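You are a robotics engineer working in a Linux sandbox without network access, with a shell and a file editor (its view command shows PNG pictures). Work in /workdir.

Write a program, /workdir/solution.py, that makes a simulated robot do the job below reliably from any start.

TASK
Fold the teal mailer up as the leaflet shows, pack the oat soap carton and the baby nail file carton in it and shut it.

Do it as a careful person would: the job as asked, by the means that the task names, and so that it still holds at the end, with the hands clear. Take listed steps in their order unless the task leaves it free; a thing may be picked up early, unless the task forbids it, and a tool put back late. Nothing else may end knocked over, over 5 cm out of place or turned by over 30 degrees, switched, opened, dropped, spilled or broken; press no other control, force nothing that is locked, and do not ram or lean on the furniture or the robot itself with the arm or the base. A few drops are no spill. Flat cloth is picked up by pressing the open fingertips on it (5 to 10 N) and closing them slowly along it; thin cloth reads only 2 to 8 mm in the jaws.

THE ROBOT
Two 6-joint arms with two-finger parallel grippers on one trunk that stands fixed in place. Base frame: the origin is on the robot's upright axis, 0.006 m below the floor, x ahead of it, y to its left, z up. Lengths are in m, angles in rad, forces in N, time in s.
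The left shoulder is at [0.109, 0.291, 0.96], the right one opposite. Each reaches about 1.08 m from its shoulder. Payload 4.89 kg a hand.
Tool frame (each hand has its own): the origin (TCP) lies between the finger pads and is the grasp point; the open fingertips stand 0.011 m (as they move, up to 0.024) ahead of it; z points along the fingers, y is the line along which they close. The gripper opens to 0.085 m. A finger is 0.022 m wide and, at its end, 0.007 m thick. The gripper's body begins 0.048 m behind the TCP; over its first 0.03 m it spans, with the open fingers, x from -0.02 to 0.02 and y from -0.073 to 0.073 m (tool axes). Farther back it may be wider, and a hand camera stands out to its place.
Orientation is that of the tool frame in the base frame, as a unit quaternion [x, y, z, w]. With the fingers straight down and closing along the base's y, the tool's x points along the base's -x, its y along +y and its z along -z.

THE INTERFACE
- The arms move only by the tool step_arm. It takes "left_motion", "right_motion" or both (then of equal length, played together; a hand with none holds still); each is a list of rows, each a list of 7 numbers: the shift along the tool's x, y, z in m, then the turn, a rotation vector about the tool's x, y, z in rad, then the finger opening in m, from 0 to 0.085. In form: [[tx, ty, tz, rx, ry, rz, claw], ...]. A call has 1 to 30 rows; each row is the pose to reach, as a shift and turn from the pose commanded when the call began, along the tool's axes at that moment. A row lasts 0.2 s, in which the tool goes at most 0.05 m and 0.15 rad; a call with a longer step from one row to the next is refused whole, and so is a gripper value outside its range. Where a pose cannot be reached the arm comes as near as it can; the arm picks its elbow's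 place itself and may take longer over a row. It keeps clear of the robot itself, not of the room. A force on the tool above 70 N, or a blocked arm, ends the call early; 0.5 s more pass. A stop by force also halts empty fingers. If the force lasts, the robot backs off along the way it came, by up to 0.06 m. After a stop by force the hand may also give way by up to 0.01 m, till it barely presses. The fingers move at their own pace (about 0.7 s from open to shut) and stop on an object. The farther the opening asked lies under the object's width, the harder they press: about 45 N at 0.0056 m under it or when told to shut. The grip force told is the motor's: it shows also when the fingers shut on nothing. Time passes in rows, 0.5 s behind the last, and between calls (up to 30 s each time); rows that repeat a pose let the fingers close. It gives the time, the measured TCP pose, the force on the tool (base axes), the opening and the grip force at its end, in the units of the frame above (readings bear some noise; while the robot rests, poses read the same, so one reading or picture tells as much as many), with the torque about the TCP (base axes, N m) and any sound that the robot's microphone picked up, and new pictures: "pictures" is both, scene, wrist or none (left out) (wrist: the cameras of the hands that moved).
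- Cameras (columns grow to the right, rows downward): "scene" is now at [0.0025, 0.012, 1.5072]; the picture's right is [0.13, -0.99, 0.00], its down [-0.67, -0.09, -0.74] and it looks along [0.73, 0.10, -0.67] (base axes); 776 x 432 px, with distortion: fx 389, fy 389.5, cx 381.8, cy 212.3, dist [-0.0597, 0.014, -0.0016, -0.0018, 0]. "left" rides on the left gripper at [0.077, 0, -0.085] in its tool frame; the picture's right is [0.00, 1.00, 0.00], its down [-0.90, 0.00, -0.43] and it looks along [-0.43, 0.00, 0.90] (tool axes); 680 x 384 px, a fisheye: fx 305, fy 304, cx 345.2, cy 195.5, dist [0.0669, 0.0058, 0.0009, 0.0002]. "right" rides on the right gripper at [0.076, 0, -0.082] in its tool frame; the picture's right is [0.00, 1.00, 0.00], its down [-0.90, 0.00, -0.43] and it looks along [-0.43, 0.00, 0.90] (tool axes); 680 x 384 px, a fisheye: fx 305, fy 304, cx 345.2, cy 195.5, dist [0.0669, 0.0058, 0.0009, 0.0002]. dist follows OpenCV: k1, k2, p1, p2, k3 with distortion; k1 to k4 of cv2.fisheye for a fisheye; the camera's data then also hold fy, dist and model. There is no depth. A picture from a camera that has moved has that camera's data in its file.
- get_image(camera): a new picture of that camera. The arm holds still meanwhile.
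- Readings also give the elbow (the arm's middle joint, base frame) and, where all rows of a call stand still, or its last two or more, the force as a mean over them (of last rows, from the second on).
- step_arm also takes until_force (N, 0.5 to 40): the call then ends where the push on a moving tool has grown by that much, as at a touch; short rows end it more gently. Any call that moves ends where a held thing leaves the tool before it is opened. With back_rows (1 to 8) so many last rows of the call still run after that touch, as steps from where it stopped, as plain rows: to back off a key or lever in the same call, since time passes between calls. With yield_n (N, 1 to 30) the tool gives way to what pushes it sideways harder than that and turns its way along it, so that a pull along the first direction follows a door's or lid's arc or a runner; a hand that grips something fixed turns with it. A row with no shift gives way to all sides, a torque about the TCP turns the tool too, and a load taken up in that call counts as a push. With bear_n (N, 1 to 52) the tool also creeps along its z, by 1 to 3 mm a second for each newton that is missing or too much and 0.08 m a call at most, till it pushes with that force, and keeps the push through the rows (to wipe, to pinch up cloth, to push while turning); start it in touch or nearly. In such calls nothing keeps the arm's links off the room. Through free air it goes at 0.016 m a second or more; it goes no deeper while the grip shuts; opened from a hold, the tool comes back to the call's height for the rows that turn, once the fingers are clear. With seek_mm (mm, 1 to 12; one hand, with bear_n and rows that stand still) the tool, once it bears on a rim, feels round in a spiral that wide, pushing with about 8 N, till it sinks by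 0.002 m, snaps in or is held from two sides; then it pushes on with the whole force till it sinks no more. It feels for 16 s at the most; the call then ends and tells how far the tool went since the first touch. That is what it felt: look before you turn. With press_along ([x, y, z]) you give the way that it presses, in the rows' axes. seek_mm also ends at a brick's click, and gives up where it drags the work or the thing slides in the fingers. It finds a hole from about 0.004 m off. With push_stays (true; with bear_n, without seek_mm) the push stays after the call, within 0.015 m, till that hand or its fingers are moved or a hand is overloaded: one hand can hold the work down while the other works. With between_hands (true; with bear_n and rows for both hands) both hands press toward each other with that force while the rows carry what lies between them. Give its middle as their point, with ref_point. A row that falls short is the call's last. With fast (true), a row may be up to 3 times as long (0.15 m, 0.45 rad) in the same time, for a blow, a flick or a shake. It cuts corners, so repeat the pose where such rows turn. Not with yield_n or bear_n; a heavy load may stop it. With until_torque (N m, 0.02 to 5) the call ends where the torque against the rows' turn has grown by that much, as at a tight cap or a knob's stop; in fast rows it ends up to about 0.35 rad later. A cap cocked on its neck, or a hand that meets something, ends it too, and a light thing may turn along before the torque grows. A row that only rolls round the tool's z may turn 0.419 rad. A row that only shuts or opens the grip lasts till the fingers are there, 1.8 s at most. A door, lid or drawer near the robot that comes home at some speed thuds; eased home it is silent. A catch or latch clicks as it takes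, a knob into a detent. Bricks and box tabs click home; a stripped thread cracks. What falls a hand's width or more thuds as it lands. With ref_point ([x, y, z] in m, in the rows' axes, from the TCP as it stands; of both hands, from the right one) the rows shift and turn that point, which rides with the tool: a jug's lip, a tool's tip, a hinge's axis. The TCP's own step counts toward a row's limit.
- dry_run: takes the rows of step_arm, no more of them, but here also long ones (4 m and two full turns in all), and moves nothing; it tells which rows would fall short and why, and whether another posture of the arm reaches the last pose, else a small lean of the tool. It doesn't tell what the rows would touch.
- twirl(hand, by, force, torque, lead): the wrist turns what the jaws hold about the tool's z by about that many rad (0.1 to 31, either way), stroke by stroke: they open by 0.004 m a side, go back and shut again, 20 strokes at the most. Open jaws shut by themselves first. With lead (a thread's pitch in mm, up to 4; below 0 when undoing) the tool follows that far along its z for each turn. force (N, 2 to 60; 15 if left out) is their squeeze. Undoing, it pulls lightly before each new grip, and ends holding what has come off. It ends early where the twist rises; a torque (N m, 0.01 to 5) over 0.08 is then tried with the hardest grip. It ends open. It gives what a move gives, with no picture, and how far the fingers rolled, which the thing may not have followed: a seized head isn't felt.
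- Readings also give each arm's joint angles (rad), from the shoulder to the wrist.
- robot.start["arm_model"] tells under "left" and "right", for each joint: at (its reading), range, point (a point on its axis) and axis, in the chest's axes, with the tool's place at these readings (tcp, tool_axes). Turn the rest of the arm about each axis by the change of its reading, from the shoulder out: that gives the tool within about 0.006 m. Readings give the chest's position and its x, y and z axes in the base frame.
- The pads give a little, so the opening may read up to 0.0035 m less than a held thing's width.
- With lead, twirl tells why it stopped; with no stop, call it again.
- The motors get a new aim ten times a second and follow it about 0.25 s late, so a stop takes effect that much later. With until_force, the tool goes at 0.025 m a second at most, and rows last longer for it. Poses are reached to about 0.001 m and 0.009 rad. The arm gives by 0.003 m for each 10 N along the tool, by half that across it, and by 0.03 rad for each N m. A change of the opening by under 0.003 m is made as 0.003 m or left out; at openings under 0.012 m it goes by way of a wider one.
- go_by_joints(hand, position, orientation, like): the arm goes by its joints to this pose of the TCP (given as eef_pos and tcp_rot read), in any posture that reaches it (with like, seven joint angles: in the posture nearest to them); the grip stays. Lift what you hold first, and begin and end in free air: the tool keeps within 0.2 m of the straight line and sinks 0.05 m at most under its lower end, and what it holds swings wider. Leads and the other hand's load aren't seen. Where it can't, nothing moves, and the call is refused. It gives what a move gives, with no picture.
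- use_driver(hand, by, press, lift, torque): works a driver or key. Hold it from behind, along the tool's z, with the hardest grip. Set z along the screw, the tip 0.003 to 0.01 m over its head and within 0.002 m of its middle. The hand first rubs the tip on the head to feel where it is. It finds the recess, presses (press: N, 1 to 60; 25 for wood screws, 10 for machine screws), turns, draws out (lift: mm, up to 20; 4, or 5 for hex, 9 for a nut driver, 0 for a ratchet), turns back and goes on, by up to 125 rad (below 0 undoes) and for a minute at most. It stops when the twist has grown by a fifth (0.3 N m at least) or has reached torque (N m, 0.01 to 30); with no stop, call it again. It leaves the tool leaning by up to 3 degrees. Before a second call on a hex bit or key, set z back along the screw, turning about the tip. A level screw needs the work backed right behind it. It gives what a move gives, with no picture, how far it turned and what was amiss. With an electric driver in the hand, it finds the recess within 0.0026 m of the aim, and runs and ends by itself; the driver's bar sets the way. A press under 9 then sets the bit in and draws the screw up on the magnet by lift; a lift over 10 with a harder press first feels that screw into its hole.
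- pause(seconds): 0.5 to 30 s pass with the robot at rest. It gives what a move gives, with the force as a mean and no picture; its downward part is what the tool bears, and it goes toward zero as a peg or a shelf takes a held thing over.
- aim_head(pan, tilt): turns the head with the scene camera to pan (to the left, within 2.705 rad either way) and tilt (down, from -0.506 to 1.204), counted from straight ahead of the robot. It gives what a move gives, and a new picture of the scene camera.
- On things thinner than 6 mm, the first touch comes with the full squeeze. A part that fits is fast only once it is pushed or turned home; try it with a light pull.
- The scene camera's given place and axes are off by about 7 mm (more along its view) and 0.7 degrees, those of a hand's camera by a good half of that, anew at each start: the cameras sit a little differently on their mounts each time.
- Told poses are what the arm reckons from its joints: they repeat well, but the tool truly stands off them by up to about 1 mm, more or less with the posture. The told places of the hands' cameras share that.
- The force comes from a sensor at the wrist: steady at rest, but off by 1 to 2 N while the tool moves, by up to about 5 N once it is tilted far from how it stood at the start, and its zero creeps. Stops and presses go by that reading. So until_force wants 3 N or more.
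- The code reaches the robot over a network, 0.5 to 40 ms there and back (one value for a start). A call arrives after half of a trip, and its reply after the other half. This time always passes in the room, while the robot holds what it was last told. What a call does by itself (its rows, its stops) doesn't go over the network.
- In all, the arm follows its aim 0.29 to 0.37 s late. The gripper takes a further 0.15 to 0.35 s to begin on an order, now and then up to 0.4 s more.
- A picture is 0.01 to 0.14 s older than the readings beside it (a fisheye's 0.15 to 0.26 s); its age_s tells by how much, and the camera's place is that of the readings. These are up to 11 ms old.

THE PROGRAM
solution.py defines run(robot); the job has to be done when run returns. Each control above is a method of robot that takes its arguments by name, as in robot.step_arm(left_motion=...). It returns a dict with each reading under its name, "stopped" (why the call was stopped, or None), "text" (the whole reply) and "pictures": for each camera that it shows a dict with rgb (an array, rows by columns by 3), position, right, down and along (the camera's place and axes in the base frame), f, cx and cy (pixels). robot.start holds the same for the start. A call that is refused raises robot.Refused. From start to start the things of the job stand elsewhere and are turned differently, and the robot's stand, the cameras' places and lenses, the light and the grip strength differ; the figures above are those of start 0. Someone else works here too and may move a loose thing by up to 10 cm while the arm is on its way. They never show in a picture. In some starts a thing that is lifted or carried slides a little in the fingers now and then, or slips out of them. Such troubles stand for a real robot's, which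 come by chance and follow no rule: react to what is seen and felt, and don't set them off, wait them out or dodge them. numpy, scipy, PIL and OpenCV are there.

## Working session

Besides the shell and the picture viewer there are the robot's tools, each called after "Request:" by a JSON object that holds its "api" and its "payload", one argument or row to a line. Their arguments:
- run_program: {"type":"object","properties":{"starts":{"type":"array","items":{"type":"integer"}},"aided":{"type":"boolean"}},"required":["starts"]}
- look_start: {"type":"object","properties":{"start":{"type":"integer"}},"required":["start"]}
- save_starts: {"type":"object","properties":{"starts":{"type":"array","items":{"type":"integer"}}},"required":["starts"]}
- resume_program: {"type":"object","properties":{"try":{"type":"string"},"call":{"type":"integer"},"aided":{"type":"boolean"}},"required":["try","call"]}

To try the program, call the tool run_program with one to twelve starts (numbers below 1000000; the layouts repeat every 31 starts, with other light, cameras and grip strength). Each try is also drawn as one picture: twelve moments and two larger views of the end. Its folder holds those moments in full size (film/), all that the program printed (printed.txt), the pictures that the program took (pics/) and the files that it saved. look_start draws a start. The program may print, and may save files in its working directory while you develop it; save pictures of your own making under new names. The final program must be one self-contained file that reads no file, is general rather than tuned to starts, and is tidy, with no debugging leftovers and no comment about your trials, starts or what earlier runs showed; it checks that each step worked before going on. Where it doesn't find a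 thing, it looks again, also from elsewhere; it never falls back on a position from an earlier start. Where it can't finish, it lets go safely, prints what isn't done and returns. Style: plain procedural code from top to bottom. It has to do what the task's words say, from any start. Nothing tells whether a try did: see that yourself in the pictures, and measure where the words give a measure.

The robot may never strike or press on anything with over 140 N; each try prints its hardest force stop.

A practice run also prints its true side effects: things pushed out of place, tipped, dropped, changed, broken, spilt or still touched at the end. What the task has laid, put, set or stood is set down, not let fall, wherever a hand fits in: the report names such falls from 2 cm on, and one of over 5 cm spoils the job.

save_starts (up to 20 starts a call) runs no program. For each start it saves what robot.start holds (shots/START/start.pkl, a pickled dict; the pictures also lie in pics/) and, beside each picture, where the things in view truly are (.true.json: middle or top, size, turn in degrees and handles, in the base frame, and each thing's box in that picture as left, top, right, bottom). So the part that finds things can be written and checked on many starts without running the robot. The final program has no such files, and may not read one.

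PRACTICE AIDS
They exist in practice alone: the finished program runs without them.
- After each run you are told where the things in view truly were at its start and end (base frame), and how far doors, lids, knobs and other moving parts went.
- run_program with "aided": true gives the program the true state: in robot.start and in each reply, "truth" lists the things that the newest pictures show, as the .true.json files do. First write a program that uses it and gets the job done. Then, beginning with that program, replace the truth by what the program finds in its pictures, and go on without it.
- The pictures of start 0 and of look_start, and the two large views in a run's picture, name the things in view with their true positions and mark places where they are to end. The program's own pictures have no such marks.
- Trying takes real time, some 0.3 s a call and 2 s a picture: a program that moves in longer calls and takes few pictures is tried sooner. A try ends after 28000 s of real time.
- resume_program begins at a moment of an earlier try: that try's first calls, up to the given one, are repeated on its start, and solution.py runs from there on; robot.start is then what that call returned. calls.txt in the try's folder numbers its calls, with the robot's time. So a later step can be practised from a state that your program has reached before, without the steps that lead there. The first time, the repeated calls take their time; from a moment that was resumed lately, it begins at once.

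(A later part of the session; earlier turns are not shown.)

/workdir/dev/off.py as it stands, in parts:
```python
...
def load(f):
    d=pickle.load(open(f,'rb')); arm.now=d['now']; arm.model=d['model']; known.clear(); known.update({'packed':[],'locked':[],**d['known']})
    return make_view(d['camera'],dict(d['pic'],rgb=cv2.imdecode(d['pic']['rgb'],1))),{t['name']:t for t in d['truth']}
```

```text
truly, at the start (base frame, m): teal mailer middle [0.776, 0.308, 0.744], turned -67.0 degrees; oat soap carton middle [0.872, -0.063, 0.756], turned -90.0 degrees; teal mailer inside top [0.78, 0.31, 0.746], turned -67.0 degrees; baby nail file carton middle [0.871, -0.167, 0.755], turned -90.0 degrees; teal mailer left front ear middle [0.651, 0.379, 0.744], turned to -0.0 degrees (shut 90.0, open 0.0); teal mailer left wall top middle [0.712, 0.455, 0.744], turned to -0.0 degrees (shut 90.0, open 0.0); teal mailer left outer wall middle [0.726, 0.423, 0.744], turned to 0.0 degrees (shut 90.0, open 0.0); teal mailer left inner wall middle [0.699, 0.486, 0.744], turned to -0.0 degrees (shut 90.0, open 0.0); teal mailer front wall middle [0.696, 0.273, 0.744], turned to -0.0 degrees (shut 90.0, open 0.0); teal mailer left back ear middle [0.81, 0.448, 0.744], turned to 0.0 degrees (shut 90.0, open 0.0); teal mailer back wall middle [0.857, 0.343, 0.744], turned to -0.0 degrees (shut 90.0, open 0.0); teal mailer right front ear middle [0.742, 0.168, 0.744], turned to -0.0 degrees (shut 90.0, open 0.0); teal mailer left lid wing middle [0.894, 0.474, 0.744], turned to 0.0 degrees (shut 90.0, open 0.0); teal mailer right outer wall middle [0.826, 0.194, 0.744], turned to 0.0 degrees (shut 90.0, open 0.0); teal mailer lid middle [0.936, 0.378, 0.744], turned to -0.0 degrees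 (shut 90.0, open 0.0); teal mailer right back ear middle [0.901, 0.237, 0.744], turned to 0.0 degrees (shut 90.0, open 0.0)
truly, at the end (base frame, m): teal mailer middle [0.75, 0.214, 0.744], turned -93.0 degrees; teal mailer left wall top middle [0.754, 0.304, 0.807], turned to 92.7 degrees (shut 90.0, open 0.0); teal mailer right wall top middle [0.745, 0.124, 0.807], turned to 94.0 degrees (shut 90.0, open 0.0); teal mailer left outer wall middle [0.754, 0.307, 0.776], turned to 89.6 degrees (shut 90.0, open 0.0); teal mailer right outer wall middle [0.745, 0.12, 0.776], turned to 89.6 degrees (shut 90.0, open 0.0); teal mailer right lid wing middle [0.746, 0.131, 0.782], turned to 87.9 degrees (shut 90.0, open 0.0); teal mailer left inner wall middle [0.754, 0.3, 0.776], turned to 86.9 degrees (shut 90.0, open 0.0); teal mailer right inner wall middle [0.745, 0.127, 0.776], turned to 86.4 degrees (shut 90.0, open 0.0); teal mailer lid middle [0.75, 0.214, 0.805], turned to 91.2 degrees (shut 90.0, open 0.0); teal mailer front wall middle [0.693, 0.216, 0.775], turned to 89.2 degrees (shut 90.0, open 0.0); gift tray middle [0.871, -0.115, 0.747], turned -90.0 degrees
truly, parts that move: teal mailer left front ear turns from 90 (shut) to 0 (open) degrees: -0 at the start, -0 to 143.1 on the way, 89.5 at the end; teal mailer left wall top turns from 90 (shut) to 0 (open) degrees: -0 at the start, -0.2 to 95.1 on the way, 92.7 at the end; teal mailer left outer wall turns from 90 (shut) to 0 (open) degrees: 0 at the start, 0 to 90.5 on the way, 89.6 at the end; teal mailer left inner wall turns from 90 (shut) to 0 (open) degrees: -0 at the start, -0 to 141.9 on the way, 86.9 at the end; teal mailer front wall turns from 90 (shut) to 0 (open) degrees: -0 at the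 start, -0 to 130.7 on the way, 89.2 at the end; teal mailer left back ear turns from 90 (shut) to 0 (open) degrees: 0 at the start, 0 to 143.7 on the way, 89.5 at the end; teal mailer back wall turns from 90 (shut) to 0 (open) degrees: -0 at the start, -0 to 133.4 on the way, 91.1 at the end; teal mailer right front ear turns from 90 (shut) to 0 (open) degrees: -0 at the start, -0 to 142 on the way, 89.5 at the end
The mailer is folded, packed and shut.

start 724: the program ran to its end; ended at 671 s after 376 calls; force stops 0; side effects: none; picture: runs/097_start724/film.png
truly, at the start (base frame, m): teal mailer middle [0.709, -0.102, 0.736], turned -97.0 degrees; oat soap carton middle [0.619, -0.453, 0.749], turned -7.0 degrees; teal mailer inside top [0.713, -0.102, 0.737], turned -97.0 degrees; baby nail file carton middle [0.712, -0.465, 0.747], turned -7.0 degrees; gift tray middle [0.666, -0.459, 0.739], turned -7.0 degrees; teal mailer left front ear middle [0.638, 0.023, 0.736], turned to -0.0 degrees (shut 90.0, open 0.0); teal mailer left wall top middle [0.73, 0.057, 0.736], turned to -0.0 degrees (shut 90.0, open 0.0); teal mailer left outer wall middle [0.725, 0.022, 0.736], turned to 0.0 degrees (shut 90.0, open 0.0); teal mailer front wall middle [0.622, -0.09, 0.736], turned to -0.0 degrees (shut 90.0, open 0.0); teal mailer left inner wall middle [0.734, 0.091, 0.736], turned to -0.0 degrees (shut 90.0, open 0.0); teal mailer right inner wall middle [0.685, -0.294, 0.736], turned to -0.0 degrees (shut 90.0, open 0.0); teal mailer right wall top middle [0.689, -0.26, 0.736], turned to -0.0 degrees (shut 90.0, open 0.0); teal mailer left back ear middle [0.81, 0.001, 0.736], turned to 0.0 degrees (shut 90.0, open 0.0); teal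 mailer right front ear middle [0.609, -0.205, 0.736], turned to -0.0 degrees (shut 90.0, open 0.0); teal mailer right outer wall middle [0.694, -0.226, 0.736], turned to 0.0 degrees (shut 90.0, open 0.0); teal mailer back wall middle [0.797, -0.113, 0.736], turned to -0.0 degrees (shut 90.0, open 0.0)
truly, at the end (base frame, m): teal mailer middle [0.701, 0.012, 0.736], turned -100.0 degrees; teal mailer right wall top middle [0.686, -0.077, 0.799], turned to 94.0 degrees (shut 90.0, open 0.0); teal mailer left wall top middle [0.717, 0.101, 0.799], turned to 92.0 degrees (shut 90.0, open 0.0); teal mailer right outer wall middle [0.685, -0.08, 0.768], turned to 89.6 degrees (shut 90.0, open 0.0); teal mailer left outer wall middle [0.717, 0.104, 0.768], turned to 89.6 degrees (shut 90.0, open 0.0); teal mailer right lid wing middle [0.688, -0.07, 0.773], turned to 88.1 degrees (shut 90.0, open 0.0); teal mailer right inner wall middle [0.686, -0.074, 0.767], turned to 86.2 degrees (shut 90.0, open 0.0); teal mailer left inner wall middle [0.716, 0.097, 0.768], turned to 87.5 degrees (shut 90.0, open 0.0); teal mailer lid middle [0.701, 0.012, 0.797], turned to 91.2 degrees (shut 90.0, open 0.0); teal mailer front wall middle [0.645, 0.022, 0.767], turned to 89.2 degrees (shut 90.0, open 0.0); gift tray middle [0.666, -0.459, 0.739], turned -7.0 degrees
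truly, parts that move: teal mailer left front ear turns from 90 (shut) to 0 (open) degrees: -0 at the start, -0 to 143.6 on the way, 89.5 at the end; teal mailer left wall top turns from 90 (shut) to 0 (open) degrees: -0 at the start, -0.3 to 94 on the way, 92 at the end; teal mailer left outer wall turns from 90 (shut) to 0 (open) degrees: 0 at the start, 0 to 90.5 on the way, 89.6 at the end; teal mailer front wall turns from 90 (shut) to 0 (open) degrees: -0 at the start, -0 to 129.4 on the way, 89.2 at the end; teal mailer left inner wall turns from 90 (shut) to 0 (open) degrees: -0 at the start, -0 to 141 on the way, 87.5 at the end; teal mailer right inner wall turns from 90 (shut) to 0 (open) degrees: -0 at the start, -0 to 139.1 on the way, 86.2 at the end; teal mailer right wall top turns from 90 (shut) to 0 (open) degrees: -0 at the start, -0 to 94.3 on the way, 94 at the end; teal mailer left back ear turns from 90 (shut) to 0 (open) degrees: 0 at the start, 0 to 143 on the way, 89.5 at the end
The mailer is folded, packed and shut.

start 726: the program ran to its end; ended at 647 s after 375 calls; force stops 0; side effects: none; picture: runs/097_start726/film.png
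truly, at the start (base frame, m): teal mailer middle [0.708, 0.298, 0.749], turned -90.0 degrees; oat soap carton middle [0.974, 0.016, 0.761], turned 156.0 degrees; teal mailer inside top [0.712, 0.298, 0.75], turned -90.0 degrees; baby nail file carton middle [0.891, 0.053, 0.76], turned 156.0 degrees; teal mailer left front ear middle [0.622, 0.413, 0.749], turned to -0.0 degrees (shut 90.0, open 0.0); teal mailer left inner wall middle [0.709, 0.492, 0.749], turned to -0.0 degrees (shut 90.0, open 0.0); teal mailer left wall top middle [0.709, 0.457, 0.749], turned to -0.0 degrees (shut 90.0, open 0.0); teal mailer left outer wall middle [0.709, 0.423, 0.749], turned to 0.0 degrees (shut 90.0, open 0.0); teal mailer front wall middle [0.621, 0.298, 0.749], turned to -0.0 degrees (shut 90.0, open 0.0); teal mailer left back ear middle [0.795, 0.412, 0.749], turned to 0.0 degrees (shut 90.0, open 0.0); teal mailer right inner wall middle [0.708, 0.103, 0.749], turned to -0.0 degrees (shut 90.0, open 0.0); teal mailer right wall top middle [0.708, 0.138, 0.749], turned to -0.0 degrees (shut 90.0, open 0.0); teal mailer back wall middle [0.796, 0.297, 0.749], turned to -0.0 degrees (shut 90.0, open 0.0); teal mailer left lid wing middle [0.883, 0.402, 0.749], turned to 0.0 degrees (shut 90.0, open 0.0); teal mailer right front ear middle [0.621, 0.183, 0.749], turned to -0.0 degrees (shut 90.0, open 0.0); teal mailer right outer wall middle [0.708, 0.173, 0.749], turned to 0.0 degrees (shut 90.0, open 0.0)
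truly, at the end (base frame, m): teal mailer middle [0.704, 0.282, 0.749], turned -84.0 degrees; teal mailer right wall top middle [0.715, 0.193, 0.812], turned to 93.3 degrees (shut 90.0, open 0.0); teal mailer left wall top middle [0.694, 0.372, 0.812], turned to 92.9 degrees (shut 90.0, open 0.0); teal mailer right outer wall middle [0.715, 0.19, 0.78], turned to 89.6 degrees (shut 90.0, open 0.0); teal mailer left outer wall middle [0.694, 0.375, 0.78], turned to 89.6 degrees (shut 90.0, open 0.0); teal mailer right lid wing middle [0.715, 0.2, 0.786], turned to 87.9 degrees (shut 90.0, open 0.0); teal mailer right inner wall middle [0.714, 0.196, 0.78], turned to 87.1 degrees (shut 90.0, open 0.0); teal mailer left inner wall middle [0.695, 0.368, 0.78], turned to 86.6 degrees (shut 90.0, open 0.0); teal mailer lid middle [0.705, 0.283, 0.809], turned to 91.3 degrees (shut 90.0, open 0.0); teal mailer front wall middle [0.648, 0.276, 0.78], turned to 89.3 degrees (shut 90.0, open 0.0); gift tray middle [0.932, 0.034, 0.752], turned 156.0 degrees
truly, parts that move: teal mailer left front ear turns from 90 (shut) to 0 (open) degrees: -0 at the start, -0 to 144.2 on the way, 89.5 at the end; teal mailer left inner wall turns from 90 (shut) to 0 (open) degrees: -0 at the start, -0 to 141.2 on the way, 86.6 at the end; teal mailer left wall top turns from 90 (shut) to 0 (open) degrees: -0 at the start, -0.2 to 94.8 on the way, 92.9 at the end; teal mailer left outer wall turns from 90 (shut) to 0 (open) degrees: 0 at the start, 0 to 90.5 on the way, 89.6 at the end; teal mailer front wall turns from 90 (shut) to 0 (open) degrees: -0 at the start, -0 to 130.1 on the way, 89.3 at the end; teal mailer left back ear turns from 90 (shut) to 0 (open) degrees: 0 at the start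, 0 to 144 on the way, 89.5 at the end; teal mailer right inner wall turns from 90 (shut) to 0 (open) degrees: -0 at the start, -0 to 140.3 on the way, 87.1 at the end; teal mailer right wall top turns from 90 (shut) to 0 (open) degrees: -0 at the start, -0 to 93.5 on the way, 93.3 at the end
The mailer is folded, packed and shut.

start 700: the program ran to its end; ended at 667 s after 380 calls; force stops 0; side effects: none; picture: runs/097_start700/film.png
truly, at the start (base frame, m): teal mailer middle [0.695, 0.365, 0.736], turned -64.0 degrees; oat soap carton middle [0.804, -0.039, 0.748], turned 33.0 degrees; teal mailer inside top [0.698, 0.367, 0.737], turned -64.0 degrees; baby nail file carton middle [0.885, 0.013, 0.747], turned 33.0 degrees; teal mailer left wall top middle [0.625, 0.509, 0.736], turned to -0.0 degrees (shut 90.0, open 0.0); teal mailer left outer wall middle [0.64, 0.478, 0.736], turned to 0.0 degrees (shut 90.0, open 0.0); teal mailer left inner wall middle [0.61, 0.54, 0.736], turned to -0.0 degrees (shut 90.0, open 0.0); teal mailer left front ear middle [0.567, 0.431, 0.736], turned to -0.0 degrees (shut 90.0, open 0.0); teal mailer left back ear middle [0.723, 0.507, 0.736], turned to 0.0 degrees (shut 90.0, open 0.0); teal mailer front wall middle [0.616, 0.327, 0.736], turned to -0.0 degrees (shut 90.0, open 0.0); teal mailer back wall middle [0.774, 0.404, 0.736], turned to -0.0 degrees (shut 90.0, open 0.0); teal mailer left lid wing middle [0.806, 0.536, 0.736], turned to 0.0 degrees (shut 90.0, open 0.0); teal mailer lid middle [0.852, 0.441, 0.736], turned to -0.0 degrees (shut 90.0, open 0.0); teal mailer right outer wall middle [0.749, 0.253, 0.736], turned to 0.0 degrees (shut 90.0, open 0.0); teal mailer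 right front ear middle [0.667, 0.224, 0.736], turned to -0.0 degrees (shut 90.0, open 0.0); teal mailer right back ear middle [0.823, 0.299, 0.736], turned to 0.0 degrees (shut 90.0, open 0.0)
truly, at the end (base frame, m): teal mailer middle [0.681, 0.256, 0.736], turned -95.0 degrees; teal mailer right wall top middle [0.674, 0.166, 0.798], turned to 94.0 degrees (shut 90.0, open 0.0); teal mailer left wall top middle [0.688, 0.346, 0.799], turned to 93.1 degrees (shut 90.0, open 0.0); teal mailer right outer wall middle [0.673, 0.163, 0.767], turned to 89.6 degrees (shut 90.0, open 0.0); teal mailer left outer wall middle [0.689, 0.349, 0.767], turned to 89.6 degrees (shut 90.0, open 0.0); teal mailer right lid wing middle [0.675, 0.173, 0.773], turned to 87.9 degrees (shut 90.0, open 0.0); teal mailer right inner wall middle [0.674, 0.169, 0.767], turned to 86.4 degrees (shut 90.0, open 0.0); teal mailer left inner wall middle [0.688, 0.342, 0.767], turned to 86.3 degrees (shut 90.0, open 0.0); teal mailer lid middle [0.681, 0.256, 0.796], turned to 91.2 degrees (shut 90.0, open 0.0); teal mailer front wall middle [0.624, 0.261, 0.767], turned to 89.2 degrees (shut 90.0, open 0.0); gift tray middle [0.844, -0.013, 0.739], turned 33.0 degrees
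truly, parts that move: teal mailer left wall top turns from 90 (shut) to 0 (open) degrees: -0 at the start, -0.3 to 95.1 on the way, 93.1 at the end; teal mailer left outer wall turns from 90 (shut) to 0 (open) degrees: 0 at the start, 0 to 90.5 on the way, 89.6 at the end; teal mailer left inner wall turns from 90 (shut) to 0 (open) degrees: -0 at the start, -0 to 141.2 on the way, 86.3 at the end; teal mailer left front ear turns from 90 (shut) to 0 (open) degrees: -0 at the start, -0 to 143.7 on the way, 89.5 at the end; teal mailer left back ear turns from 90 (shut) to 0 (open) degrees: 0 at the start, 0 to 143.5 on the way, 89.5 at the end; teal mailer front wall turns from 90 (shut) to 0 (open) degrees: -0 at the start, -0 to 127 on the way, 89.2 at the end; teal mailer back wall turns from 90 (shut) to 0 (open) degrees: -0 at the start, -0 to 132.2 on the way, 91.1 at the end; teal mailer left lid wing turns from 90 (shut) to 0 (open) degrees: 0 at the start, 0 to 94 on the way, 89 at the end
The mailer is folded, packed and shut.

start 702: the program ran to its end; ended at 651 s after 378 calls; force stops 0; side effects: none; picture: runs/097_start702/film.png
truly, at the start (base frame, m): teal mailer middle [0.671, 0.029, 0.734], turned -117.0 degrees; oat soap carton middle [0.669, -0.31, 0.746], turned -96.0 degrees; teal mailer inside top [0.675, 0.027, 0.735], turned -117.0 degrees; baby nail file carton middle [0.659, -0.402, 0.745], turned -96.0 degrees; teal mailer front wall middle [0.593, 0.069, 0.734], turned to -0.0 degrees (shut 90.0, open 0.0); teal mailer left front ear middle [0.646, 0.171, 0.734], turned to -0.0 degrees (shut 90.0, open 0.0); gift tray middle [0.664, -0.356, 0.738], turned -96.0 degrees; teal mailer right front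 ear middle [0.542, -0.034, 0.734], turned to -0.0 degrees (shut 90.0, open 0.0); teal mailer left outer wall middle [0.728, 0.14, 0.734], turned to 0.0 degrees (shut 90.0, open 0.0); teal mailer left wall top middle [0.744, 0.172, 0.734], turned to -0.0 degrees (shut 90.0, open 0.0); teal mailer left inner wall middle [0.759, 0.202, 0.734], turned to -0.0 degrees (shut 90.0, open 0.0); teal mailer right outer wall middle [0.615, -0.083, 0.734], turned to 0.0 degrees (shut 90.0, open 0.0); teal mailer right inner wall middle [0.584, -0.144, 0.734], turned to -0.0 degrees (shut 90.0, open 0.0); teal mailer back wall middle [0.75, -0.011, 0.734], turned to -0.0 degrees (shut 90.0, open 0.0); teal mailer right wall top middle [0.599, -0.114, 0.734], turned to -0.0 degrees (shut 90.0, open 0.0); teal mailer left back ear middle [0.801, 0.092, 0.734], turned to 0.0 degrees (shut 90.0, open 0.0)
truly, at the end (base frame, m): teal mailer middle [0.671, 0.044, 0.734], turned -109.0 degrees; teal mailer right wall top middle [0.641, -0.041, 0.797], turned to 94.0 degrees (shut 90.0, open 0.0); teal mailer left wall top middle [0.701, 0.129, 0.797], turned to 93.1 degrees (shut 90.0, open 0.0); teal mailer right outer wall middle [0.64, -0.044, 0.766], turned to 89.6 degrees (shut 90.0, open 0.0); teal mailer left outer wall middle [0.702, 0.132, 0.766], turned to 89.6 degrees (shut 90.0, open 0.0); teal mailer right lid wing middle [0.645, -0.034, 0.771], turned to 87.9 degrees (shut 90.0, open 0.0); teal mailer right inner wall middle [0.642, -0.038, 0.765], turned to 86.4 degrees (shut 90.0, open 0.0); teal mailer left inner wall middle [0.7, 0.126, 0.765], turned to 86.2 degrees (shut 90.0, open 0.0); teal mailer lid middle [0.672, 0.044, 0.795], turned to 91.2 degrees (shut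 90.0, open 0.0); teal mailer front wall middle [0.618, 0.063, 0.765], turned to 89.2 degrees (shut 90.0, open 0.0); gift tray middle [0.664, -0.359, 0.738], turned -96.0 degrees
truly, parts that move: teal mailer front wall turns from 90 (shut) to 0 (open) degrees: -0 at the start, -0 to 129.7 on the way, 89.2 at the end; teal mailer left front ear turns from 90 (shut) to 0 (open) degrees: -0 at the start, -0 to 144.3 on the way, 89.5 at the end; teal mailer right front ear turns from 90 (shut) to 0 (open) degrees: -0 at the start, -0 to 142.3 on the way, 89.5 at the end; teal mailer left outer wall turns from 90 (shut) to 0 (open) degrees: 0 at the start, 0 to 90.5 on the way, 89.6 at the end; teal mailer left wall top turns from 90 (shut) to 0 (open) degrees: -0 at the start, -0.3 to 94.5 on the way, 93.1 at the end; teal mailer left inner wall turns from 90 (shut) to 0 (open) degrees: -0 at the start, -0 to 140.9 on the way, 86.2 at the end; teal mailer right outer wall turns from 90 (shut) to 0 (open) degrees: 0 at the start, 0 to 90.5 on the way, 89.6 at the end; teal mailer right inner wall turns from 90 (shut) to 0 (open) degrees: -0 at the start, -0 to 139.3 on the way, 86.4 at the end
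The mailer is folded, packed and shut.

start 710: the program ran to its end; ended at 671 s after 384 calls; force stops 0; side effects: none; picture: runs/097_start710/film.png
truly, at the start (base frame, m): teal mailer middle [0.737, 0.194, 0.739], turned -114.0 degrees; oat soap carton middle [0.891, -0.16, 0.753], turned -2.0 degrees; teal mailer inside top [0.741, 0.192, 0.74], turned -114.0 degrees; baby nail file carton middle [0.984, -0.164, 0.751], turned -2.0 degrees; teal mailer front wall middle [0.657, 0.229, 0.739], turned to -0.0 degrees (shut 90.0, open 0.0); teal mailer left front ear middle [0.705, 0.334, 0.739], turned to -0.0 degrees (shut 90.0, open 0.0); teal mailer right front ear middle [0.612, 0.124, 0.739], turned to -0.0 degrees (shut 90.0, open 0.0); gift tray middle [0.937, -0.162, 0.742], turned -2.0 degrees; teal mailer left outer wall middle [0.788, 0.308, 0.739], turned to 0.0 degrees (shut 90.0, open 0.0); teal mailer left wall top middle [0.802, 0.34, 0.739], turned to -0.0 degrees (shut 90.0, open 0.0); teal mailer right outer wall middle [0.687, 0.08, 0.739], turned to 0.0 degrees (shut 90.0, open 0.0); teal mailer left inner wall middle [0.816, 0.371, 0.739], turned to -0.0 degrees (shut 90.0, open 0.0); teal mailer right inner wall middle [0.659, 0.016, 0.739], turned to -0.0 degrees (shut 90.0, open 0.0); teal mailer right wall top middle [0.673, 0.048, 0.739], turned to -0.0 degrees (shut 90.0, open 0.0); teal mailer back wall middle [0.818, 0.158, 0.739], turned to -0.0 degrees (shut 90.0, open 0.0)
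truly, at the end (base frame, m): teal mailer middle [0.736, 0.174, 0.739], turned -89.0 degrees; teal mailer left wall top middle [0.735, 0.264, 0.802], turned to 93.1 degrees (shut 90.0, open 0.0); teal mailer left outer wall middle [0.735, 0.267, 0.771], turned to 89.6 degrees (shut 90.0, open 0.0); teal mailer left inner wall middle [0.735, 0.26, 0.771], turned to 86.4 degrees (shut 90.0, open 0.0); teal mailer lid middle [0.736, 0.174, 0.8], turned to 91.3 degrees (shut 90.0, open 0.0); teal mailer front wall middle [0.679, 0.173, 0.77], turned to 89.3 degrees (shut 90.0, open 0.0); teal mailer right wall top middle [0.736, 0.083, 0.802], turned to 93.1 degrees (shut 90.0, open 0.0); teal mailer right inner wall middle [0.736, 0.087, 0.771], turned to 87.3 degrees (shut 90.0, open 0.0); teal mailer right outer wall middle [0.736, 0.08, 0.771], turned to 89.6 degrees (shut 90.0, open 0.0)
truly, parts that move: teal mailer front wall turns from 90 (shut) to 0 (open) degrees: -0 at the start, -0 to 131 on the way, 89.3 at the end; teal mailer left front ear turns from 90 (shut) to 0 (open) degrees: -0 at the start, -0 to 144 on the way, 89.5 at the end; teal mailer right front ear turns from 90 (shut) to 0 (open) degrees: -0 at the start, -0 to 144.4 on the way, 89.5 at the end; teal mailer left outer wall turns from 90 (shut) to 0 (open) degrees: 0 at the start, 0 to 90.5 on the way, 89.6 at the end; teal mailer left wall top turns from 90 (shut) to 0 (open) degrees: -0 at the start, -0.2 to 95.1 on the way, 93.1 at the end; teal mailer right outer wall turns from 90 (shut) to 0 (open) degrees: 0 at the start, 0 to 90.5 on the way, 89.6 at the end; teal mailer left inner wall turns from 90 (shut) to 0 (open) degrees: -0 at the start, -0 to 141 on the way, 86.4 at the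 end; teal mailer right inner wall turns from 90 (shut) to 0 (open) degrees: -0 at the start, -0 to 141.2 on the way, 87.3 at the end
The mailer is folded, packed and shut.
```

View /workdir/runs/097_start720/film.png

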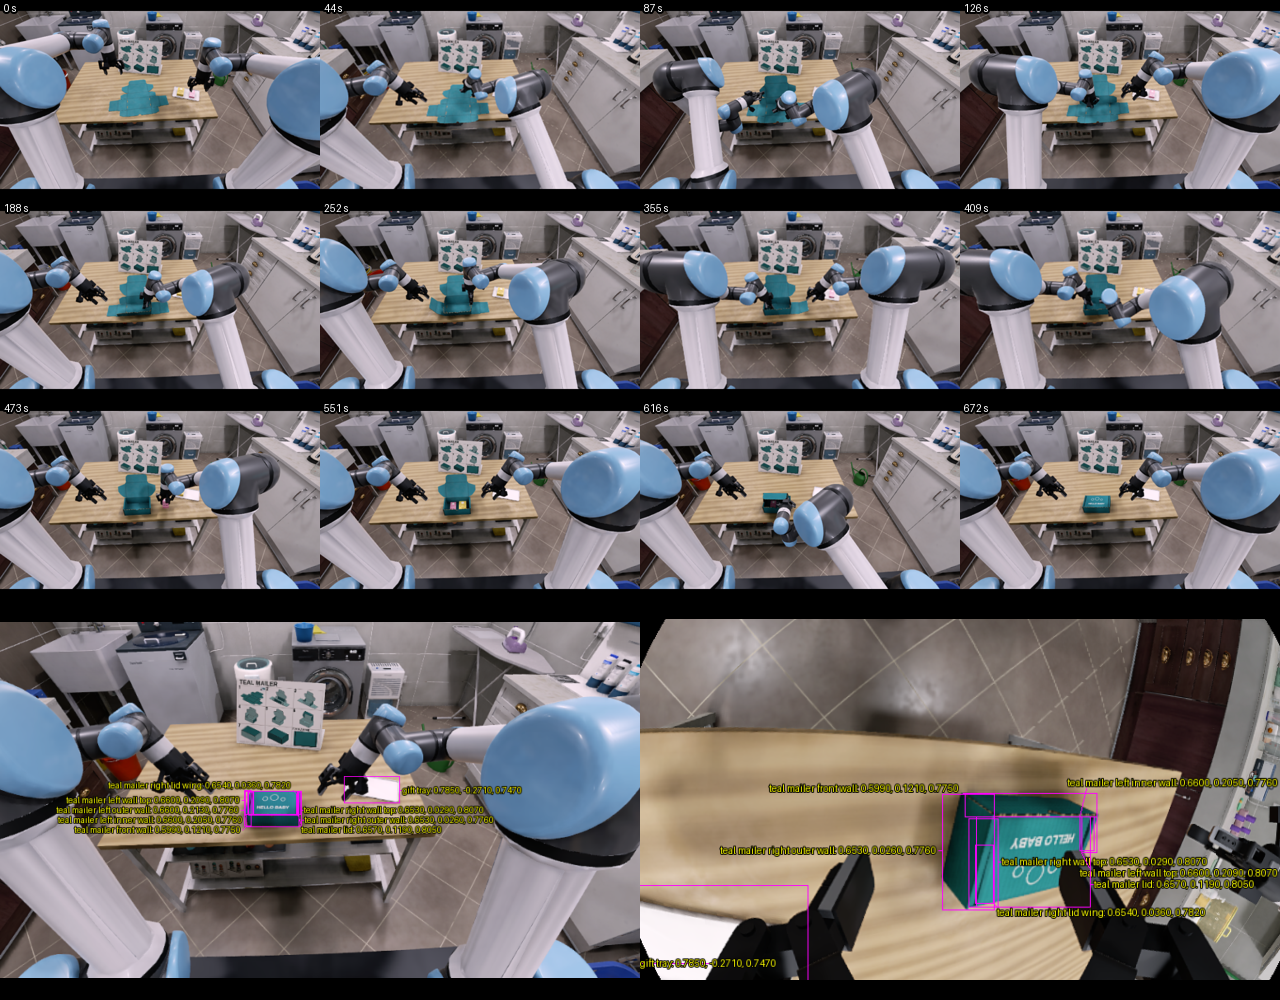

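```bash
cd /workdir; ls runs/097_start720 runs/097_start720/film; ls runs/097_start720/pics | tail -20; for d in runs/097_*; do echo $d; cat $d/printed.txt; done
```

```text
runs/097_start720:
calls.txt
film
film.png
pics
printed.txt
solution.py

runs/097_start720/film:
00_0s.png
01_44s.png
02_87s.png
03_126s.png
04_188s.png
05_252s.png
06_355s.png
07_409s.png
08_473s.png
09_551s.png
10_616s.png
11_672s.png
368_left.json
368_left.png
369_scene.json
369_scene.png
378_left.json
378_left.png
379_scene.json
379_scene.png
386_right.json
386_right.png
387_scene.json
387_scene.png
388_left.json
388_left.png
407_scene.json
407_scene.png
408_left.json
408_left.png
409_right.json
409_right.png
runs/097_start700
The mailer is folded, packed and shut.
runs/097_start702
The mailer is folded, packed and shut.
runs/097_start710
The mailer is folded, packed and shut.
runs/097_start714
The mailer is folded, packed and shut.
runs/097_start715
The mailer is folded, packed and shut.
runs/097_start717
The mailer is folded, packed and shut.
runs/097_start718
The mailer is folded, packed and shut.
runs/097_start720
The mailer is folded, packed and shut.
runs/097_start721
The mailer is folded, packed and shut.
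runs/097_start723
The mailer is folded, packed and shut.
runs/097_start724
The mailer is folded, packed and shut.
runs/097_start726
The mailer is folded, packed and shut.
```

```bash
cd /workdir && head -5 runs/097_start720/calls.txt; sed -n '255,315p' runs/097_start720/calls.txt | cut -c1-160; ls runs/097_start720/pics | grep png | tr '\n' ' '; grep -il "thud\|slip\|left the\|leaves" runs/097_*/calls.txt
```

```text
1 3.1 s step_arm
2 3.2 s get_image
3 8.8 s step_arm
4 8.8 s get_image
5 8.8 s get_image
255 432.2 s step_arm
256 434.7 s step_arm
257 437.2 s step_arm
258 439.9 s step_arm
259 442.4 s step_arm
260 445.2 s step_arm
261 447.9 s step_arm
262 450.4 s step_arm
263 453.4 s step_arm
264 455.9 s step_arm
265 458.4 s step_arm
266 460.9 s step_arm
267 463.6 s step_arm
268 466.2 s step_arm
269 468.9 s step_arm
270 472.6 s step_arm
271 472.6 s get_image
272 472.7 s get_image
273 472.9 s get_image
274 476.1 s step_arm
275 479.0 s step_arm
276 481.3 s step_arm
277 483.1 s step_arm
278 483.1 s get_image
279 485.9 s step_arm
280 488.2 s step_arm
281 488.2 s get_image
282 490.6 s step_arm
283 490.6 s get_image
284 492.2 s step_arm
285 492.3 s get_image
286 495.6 s step_arm
287 495.6 s get_image
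288 498.4 s step_arm
289 501.1 s step_arm
290 503.4 s step_arm
291 506.2 s step_arm
292 508.9 s step_arm
293 511.8 s step_arm
294 514.5 s step_arm
295 517.3 s step_arm
296 519.8 s step_arm
297 522.5 s step_arm
298 525.2 s step_arm
299 528.0 s step_arm
300 530.5 s step_arm
301 533.0 s step_arm
302 536.3 s step_arm
303 536.4 s get_image
304 536.4 s get_image
305 536.6 s get_image
306 539.2 s step_arm
307 542.1 s step_arm
308 544.6 s step_arm
309 546.5 s step_arm
310 546.6 s get_image
311 549.3 s step_arm
312 550.8 s step_arm
313 550.8 s get_image
314 550.8 s get_image
315 550.9 s get_image
000_left.png 000_right.png 000_scene.png 002_scene.png 005_left.png 006_right.png 014_scene.png 017_left.png 018_right.png 020_left.png 021_right.png 024_left.png 025_right.png 027_left.png 028_right.png 033_left.png 034_scene.png 048_left.png 049_scene.png 056_left.png 057_scene.png 062_scene.png 063_left.png 064_right.png 066_scene.png 067_left.png 068_right.png 071_scene.png 072_left.png 073_right.png 084_scene.png 085_left.png 086_right.png 091_right.png 092_scene.png 098_scene.png 099_left.png 100_right.png 106_scene.png 107_left.png 108_right.png 114_scene.png 115_left.png 116_right.png 125_left.png 126_scene.png 132_scene.png 133_left.png 134_right.png 140_scene.png 141_left.png 142_right.png 154_left.png 155_scene.png 160_left.png 161_scene.png 165_scene.png 166_left.png 167_right.png 180_scene.png 181_left.png 182_right.png 214_scene.png 215_left.png 216_right.png 220_right.png 221_scene.png 233_right.png 234_scene.png 239_right.png 240_scene.png 270_scene.png 271_left.png 272_right.png 274_right.png 276_right.png 278_right.png 280_right.png 282_right.png 284_right.png 303_left.png 304_scene.png 305_right.png 310_right.png 313_right.png 315_right.png 317_right.png 319_right.png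 337_left.png 338_scene.png 339_right.png 344_right.png 347_scene.png 348_left.png 349_right.png 351_left.png 352_scene.png 356_right.png 357_scene.png 365_left.png 366_scene.png 368_left.png 369_scene.png 378_left.png 379_scene.png 386_right.png 387_scene.png 388_left.png 407_scene.png 408_left.png 409_right.png 
```

```bash
cd /workdir && sed -n '1480,1574p' solution.py; grep -n "open(\|truth\|import \|start [0-9]\|run [0-9]\|imwrite\|save" solution.py
```

```text
    hold_down(RIGHT, ridge, tool, (10,))


def steer_tuck_flap_in():
    """Lowers the lid in the fork and bends the flap in behind the front wall. Tells whether it went freely."""
    for opening, tuck in ((52, 80), (49, 92), (44, 106), (37, 120), (29, 121), (22, 117)):
        move(LEFT, in_fork(min(opening, lid_opening()), tuck), step=5, wait=1)
        if force(LEFT)[2] > 20 or where(RIGHT)[2] < known['high'] - 8:
            return False
    move(LEFT, *[on_top(*stage) for stage in ((22, 30, 44), (21, 20, 50), (19, 10, 56), (15, 0, 60))], step=8)
    return True


def lid_is_shut():
    """Looks from low beside the lid, where a gap or a flap left outside would show."""
    withdraw(LEFT)
    withdraw(RIGHT)
    travel({LEFT: [pose([-200, 20, 50], turn('y', -55) * DOWN, 84)]})
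    guesses = [{'lid': 180 - known['back'] - opening, 'tuck': tuck, 'left wing': wings, 'right wing': wings}
               for opening, wings in zip(range(0, 91, 10), [90] * 7 + [75, 55, 55]) for tuck in (90, 65, 40)]
    views = track(CAMERAS, 'lid', guesses=guesses)
    travel({LEFT: [rest_pose(LEFT)]})
    # Fitted from above, the lid's rim can't be mistaken for the top of a wall.
    known['lid'] -= 5
    refine(views, dict(lid=15, x=10, y=10, yaw=5))
    return lid_opening() < 3.5 and max(score(views, tuck=tuck) for tuck in range(-15, 61, 15)) < 1.05 * score(views)


def shut_lid():
    for attempt in range(4):
        flap_is_in = lid_opening() <= 20
        if flap_is_in:
            travel({LEFT: [on_top(30, 0, 60, above) for above in (40, 0)]})
        elif lid_opening() < 45:
            break
        else:
            if attempt:
                fold_lid_flaps()
            take_lid_in_fork()
        pin_mailer()
        if flap_is_in or steer_tuck_flap_in():
            move(LEFT, *[on_top(opening, -1, 60) for opening in (10, 4, 0, -6 - 3 * attempt)], step=3, wait=15, until_force=25)
        if lid_is_shut():
            return
    raise Trouble('the lid is not shut with its flaps inside')


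# ---------------------------------------------------------------- the job

def push_tray_back():
    """The light tray follows a finger that catches its rim, or a carton that is drawn along it; spread fingers push it back."""
    for pushes_left in (2, 1, 0) if known['tray touched'] else ():
        clear_view(RIGHT)
        tray = find_tray(*take_views('scene'), known['edge'])
        if tray is None or not 22 < np.linalg.norm((tray - known['tray']).mean(0)) < 160:
            return
        if not pushes_left:
            raise Trouble('the tray did not slide back to its place')
        here, home = (to_mailer([*corners.mean(0), known['z'] + 4]) for corners in (tray, known['tray']))
        way = unit(home - here)
        rim = min(r for r in range(140) if cv2.pointPolygonTest(tray, to_room(here - r * way)[:2].tolist(), False) < 0)
        start, tool = here - (rim + 30) * way, pointing(-UP, -way)
        travel({RIGHT: [pose(start + z * UP, tool, 50) for z in (130, 80)]})
        move(RIGHT, pose(start, tool, 50), pose(home - (rim + 8) * way, tool, 50), until_force=6)
        travel({RIGHT: [shifted(RIGHT, 12 * UP - 8 * way), shifted(RIGHT, 110 * UP - 8 * way)]})


def let_go():
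    """Opens each hand a little and backs it off along its fingers."""
    for hand in (LEFT, RIGHT):
        tcp, tool, gap = arm.aim[hand]
        gap = min(84, gap + 15)
        try:
            move_hands({hand: [(tcp, tool, gap)] * 3 + [(tcp + 30 * UP - tool.apply(70 * UP), tool, gap)]}, step=15)
        except arm.robot.Refused as refusal:
            print(f'The {hand} hand could not be backed off: {refusal}')


def run(robot):
    begin(robot)
    steps = [(lay_blank_ready, 'laying the blank ready'),
             (fold_walls_and_ears, 'folding the front and back wall with their ears'),
             (fold_sides, 'rolling and locking the side walls'),
             (pack_cartons, 'packing both cartons'),
             (fold_lid_flaps, "folding the lid's flaps"),
             (shut_lid, 'shutting the lid'),
             (push_tray_back, 'seeing that the tray is in its place')]
    for index, (step, _) in enumerate(steps):
        try:
            step()
        except (Trouble, robot.Refused) as trouble:
            let_go()
            print(f'Stopped: {trouble}. Not done: {", ".join(words for _, words in steps[index:])}.')
            return
    print('The mailer is folded, packed and shut.')
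6:import re
7:from itertools import product
8:from types import SimpleNamespace
10:import cv2
11:import numpy as np
12:from scipy import ndimage
13:from scipy.spatial.transform import Rotation
```

```bash
cd /workdir && cat > mont097.py <<'E'
import glob,json,cv2,numpy as np,re
ends={720:(.656,.119,.744),714:(.757,.002,.734),715:(.695,.178,.75),717:(.673,.266,.734),718:(.67,.321,.748),721:(.665,.266,.738),723:(.75,.214,.744),724:(.701,.012,.736),726:(.704,.282,.749),700:(.681,.256,.736),702:(.671,.044,.734),710:(.736,.174,.739)}
def crop(f,p,w,h,out):
    im=cv2.imread(f); j=json.load(open(f[:-4]+'.json'))
    d=np.array(p)+[0,0,.04]-j['position']
    x,y,z=d@j['right'],d@j['down'],d@j['along']
    if 'scene' in f: u,v=j['cx']+j['f']*x/z,j['cy']+j['f']*y/z
    else:
        r=np.hypot(x,y);t=np.arctan2(r,z);u,v=j['cx']+j['f']*t*x/r,j['cy']+j['f']*t*y/r
    c=cv2.getRectSubPix(im,(w,h),(float(u),float(v)))
    return cv2.resize(c,out,interpolation=cv2.INTER_CUBIC)
tiles=[]
for s,p in ends.items():
    d=f'runs/097_start{s}/pics/'
    sc=sorted(glob.glob(d+'*_scene.png')); lf=sorted(glob.glob(d+'*_left.png'))
    t=np.hstack([crop(sc[-9],p,130,100,(260,200)),crop(sc[-1],p,130,100,(260,200))])
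    cv2.putText(t,str(s),(4,18),0,.6,(0,0,255),2); tiles.append(t)
cv2.imwrite('mont097.png',np.vstack([np.hstack(tiles[i:i+3]) for i in range(0,12,3)]))
E
python3 mont097.py
```

```text
(no output)
```

View /workdir/mont097.png

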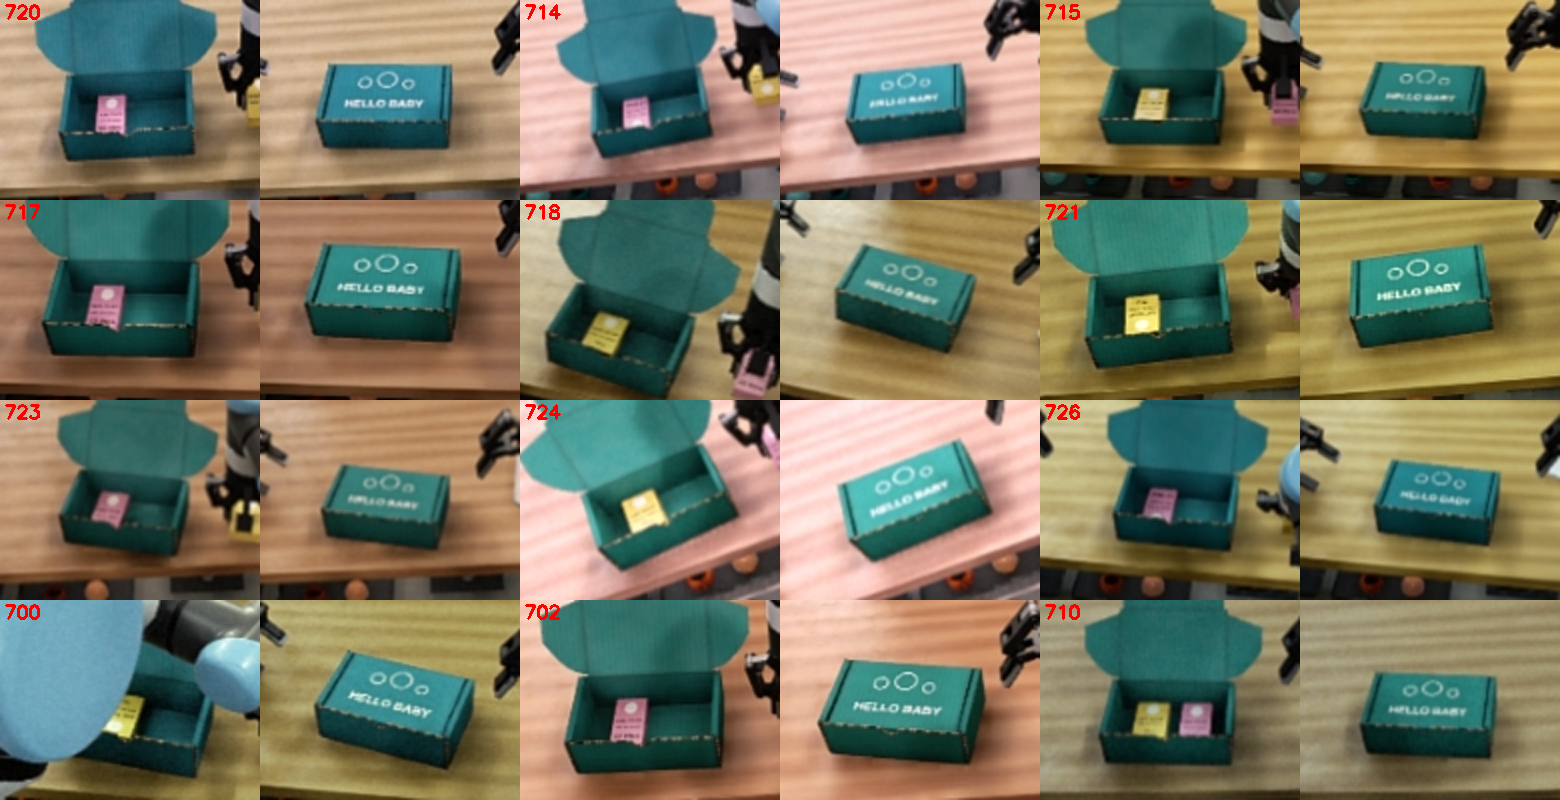

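```bash
cd /workdir && sed -i 's/crop(sc\[-9\]/crop(sc[-9 if s==710 else -8]/; s/crop(sc\[-1\],p,130,100/crop(lf[-1],p,325,250/' mont097.py && python3 mont097.py; cmp solution.py runs/097_start710/solution.py && echo same; for d in runs/097_*; do echo $d $(ls $d/pics | grep -c _right.png) $(ls $d/pics | grep -c _left.png) $(ls $d/pics | grep -c _scene.png); done
```

```text
same
runs/097_start700 37 38 36
runs/097_start702 43 33 36
runs/097_start710 42 34 37
runs/097_start714 41 33 36
runs/097_start715 42 33 36
runs/097_start717 41 34 36
runs/097_start718 42 34 36
runs/097_start720 41 34 36
runs/097_start721 42 33 36
runs/097_start723 43 34 36
runs/097_start724 41 33 36
runs/097_start726 37 39 36
```

View /workdir/mont097.png

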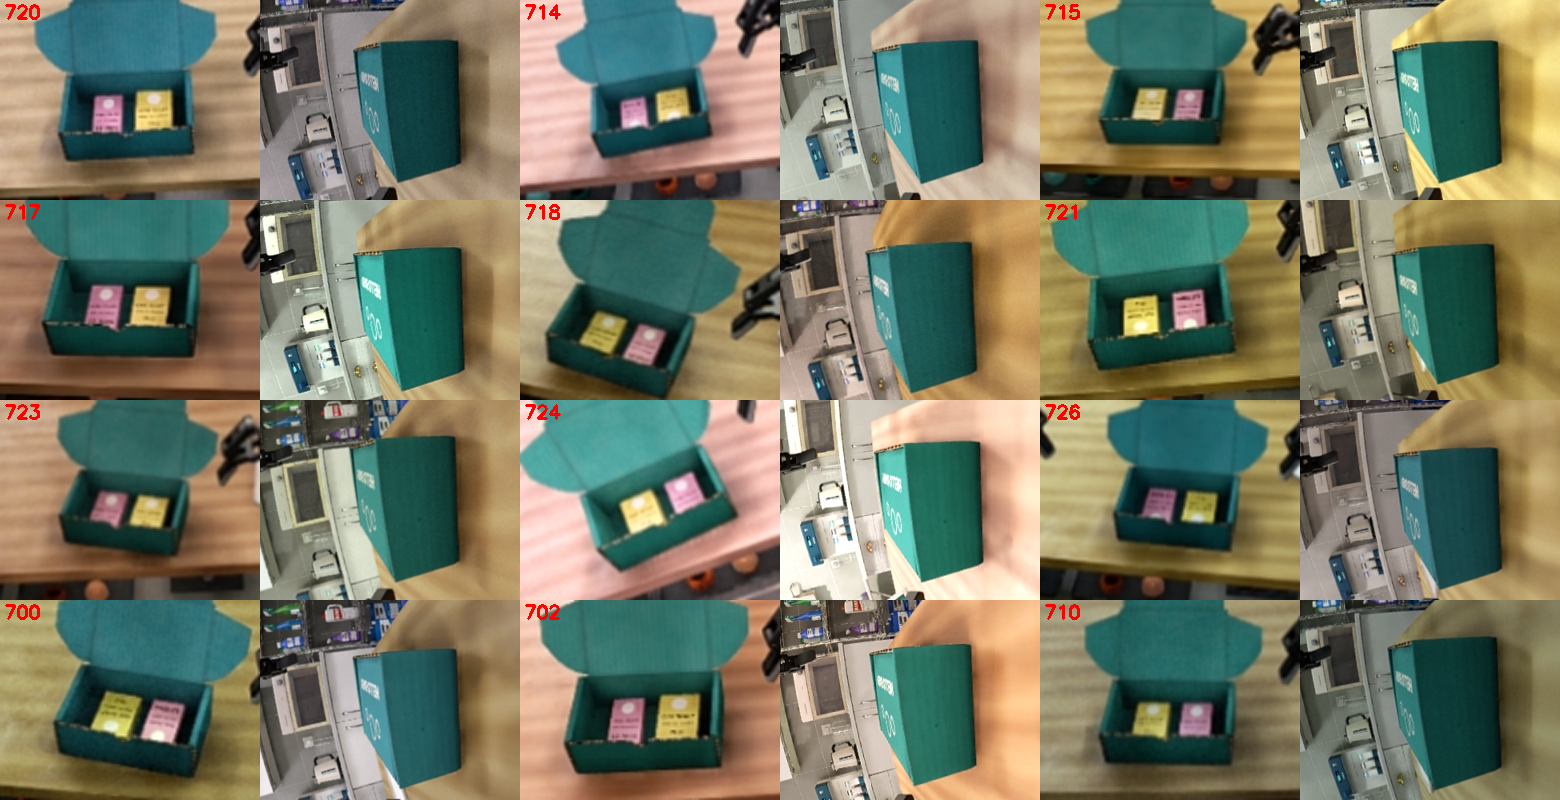

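```bash
cd /workdir && ls runs/097_start710/pics | grep png | tail -24 | tr '\n' ' '; echo; ls runs/097_start720/pics | grep png | tail -22 | tr '\n' ' '; python3 - <<'E'
import glob,cv2,numpy as np
src=open('mont097.py').read().split('tiles=[]')[0]; exec(src)
rows=[]
for s in (710,720):
    sc=sorted(glob.glob(f'runs/097_start{s}/pics/*_scene.png'))[-9:]
    rows.append(np.hstack([cv2.putText(crop(f,ends[s],150,150,(170,170)),f[-13:-10],(2,14),0,.5,(0,0,255),1) for f in sc]))
cv2.imwrite('m710.png',np.vstack(rows))
E
```

```text
343_left.png 344_scene.png 345_right.png 350_right.png 353_scene.png 354_left.png 355_right.png 357_left.png 358_scene.png 362_right.png 363_scene.png 371_left.png 372_scene.png 374_left.png 375_scene.png 384_left.png 385_scene.png 392_right.png 393_scene.png 394_left.png 413_scene.png 414_left.png 415_right.png 418_scene.png 
338_scene.png 339_right.png 344_right.png 347_scene.png 348_left.png 349_right.png 351_left.png 352_scene.png 356_right.png 357_scene.png 365_left.png 366_scene.png 368_left.png 369_scene.png 378_left.png 379_scene.png 386_right.png 387_scene.png 388_left.png 407_scene.png 408_left.png 409_right.png 
```

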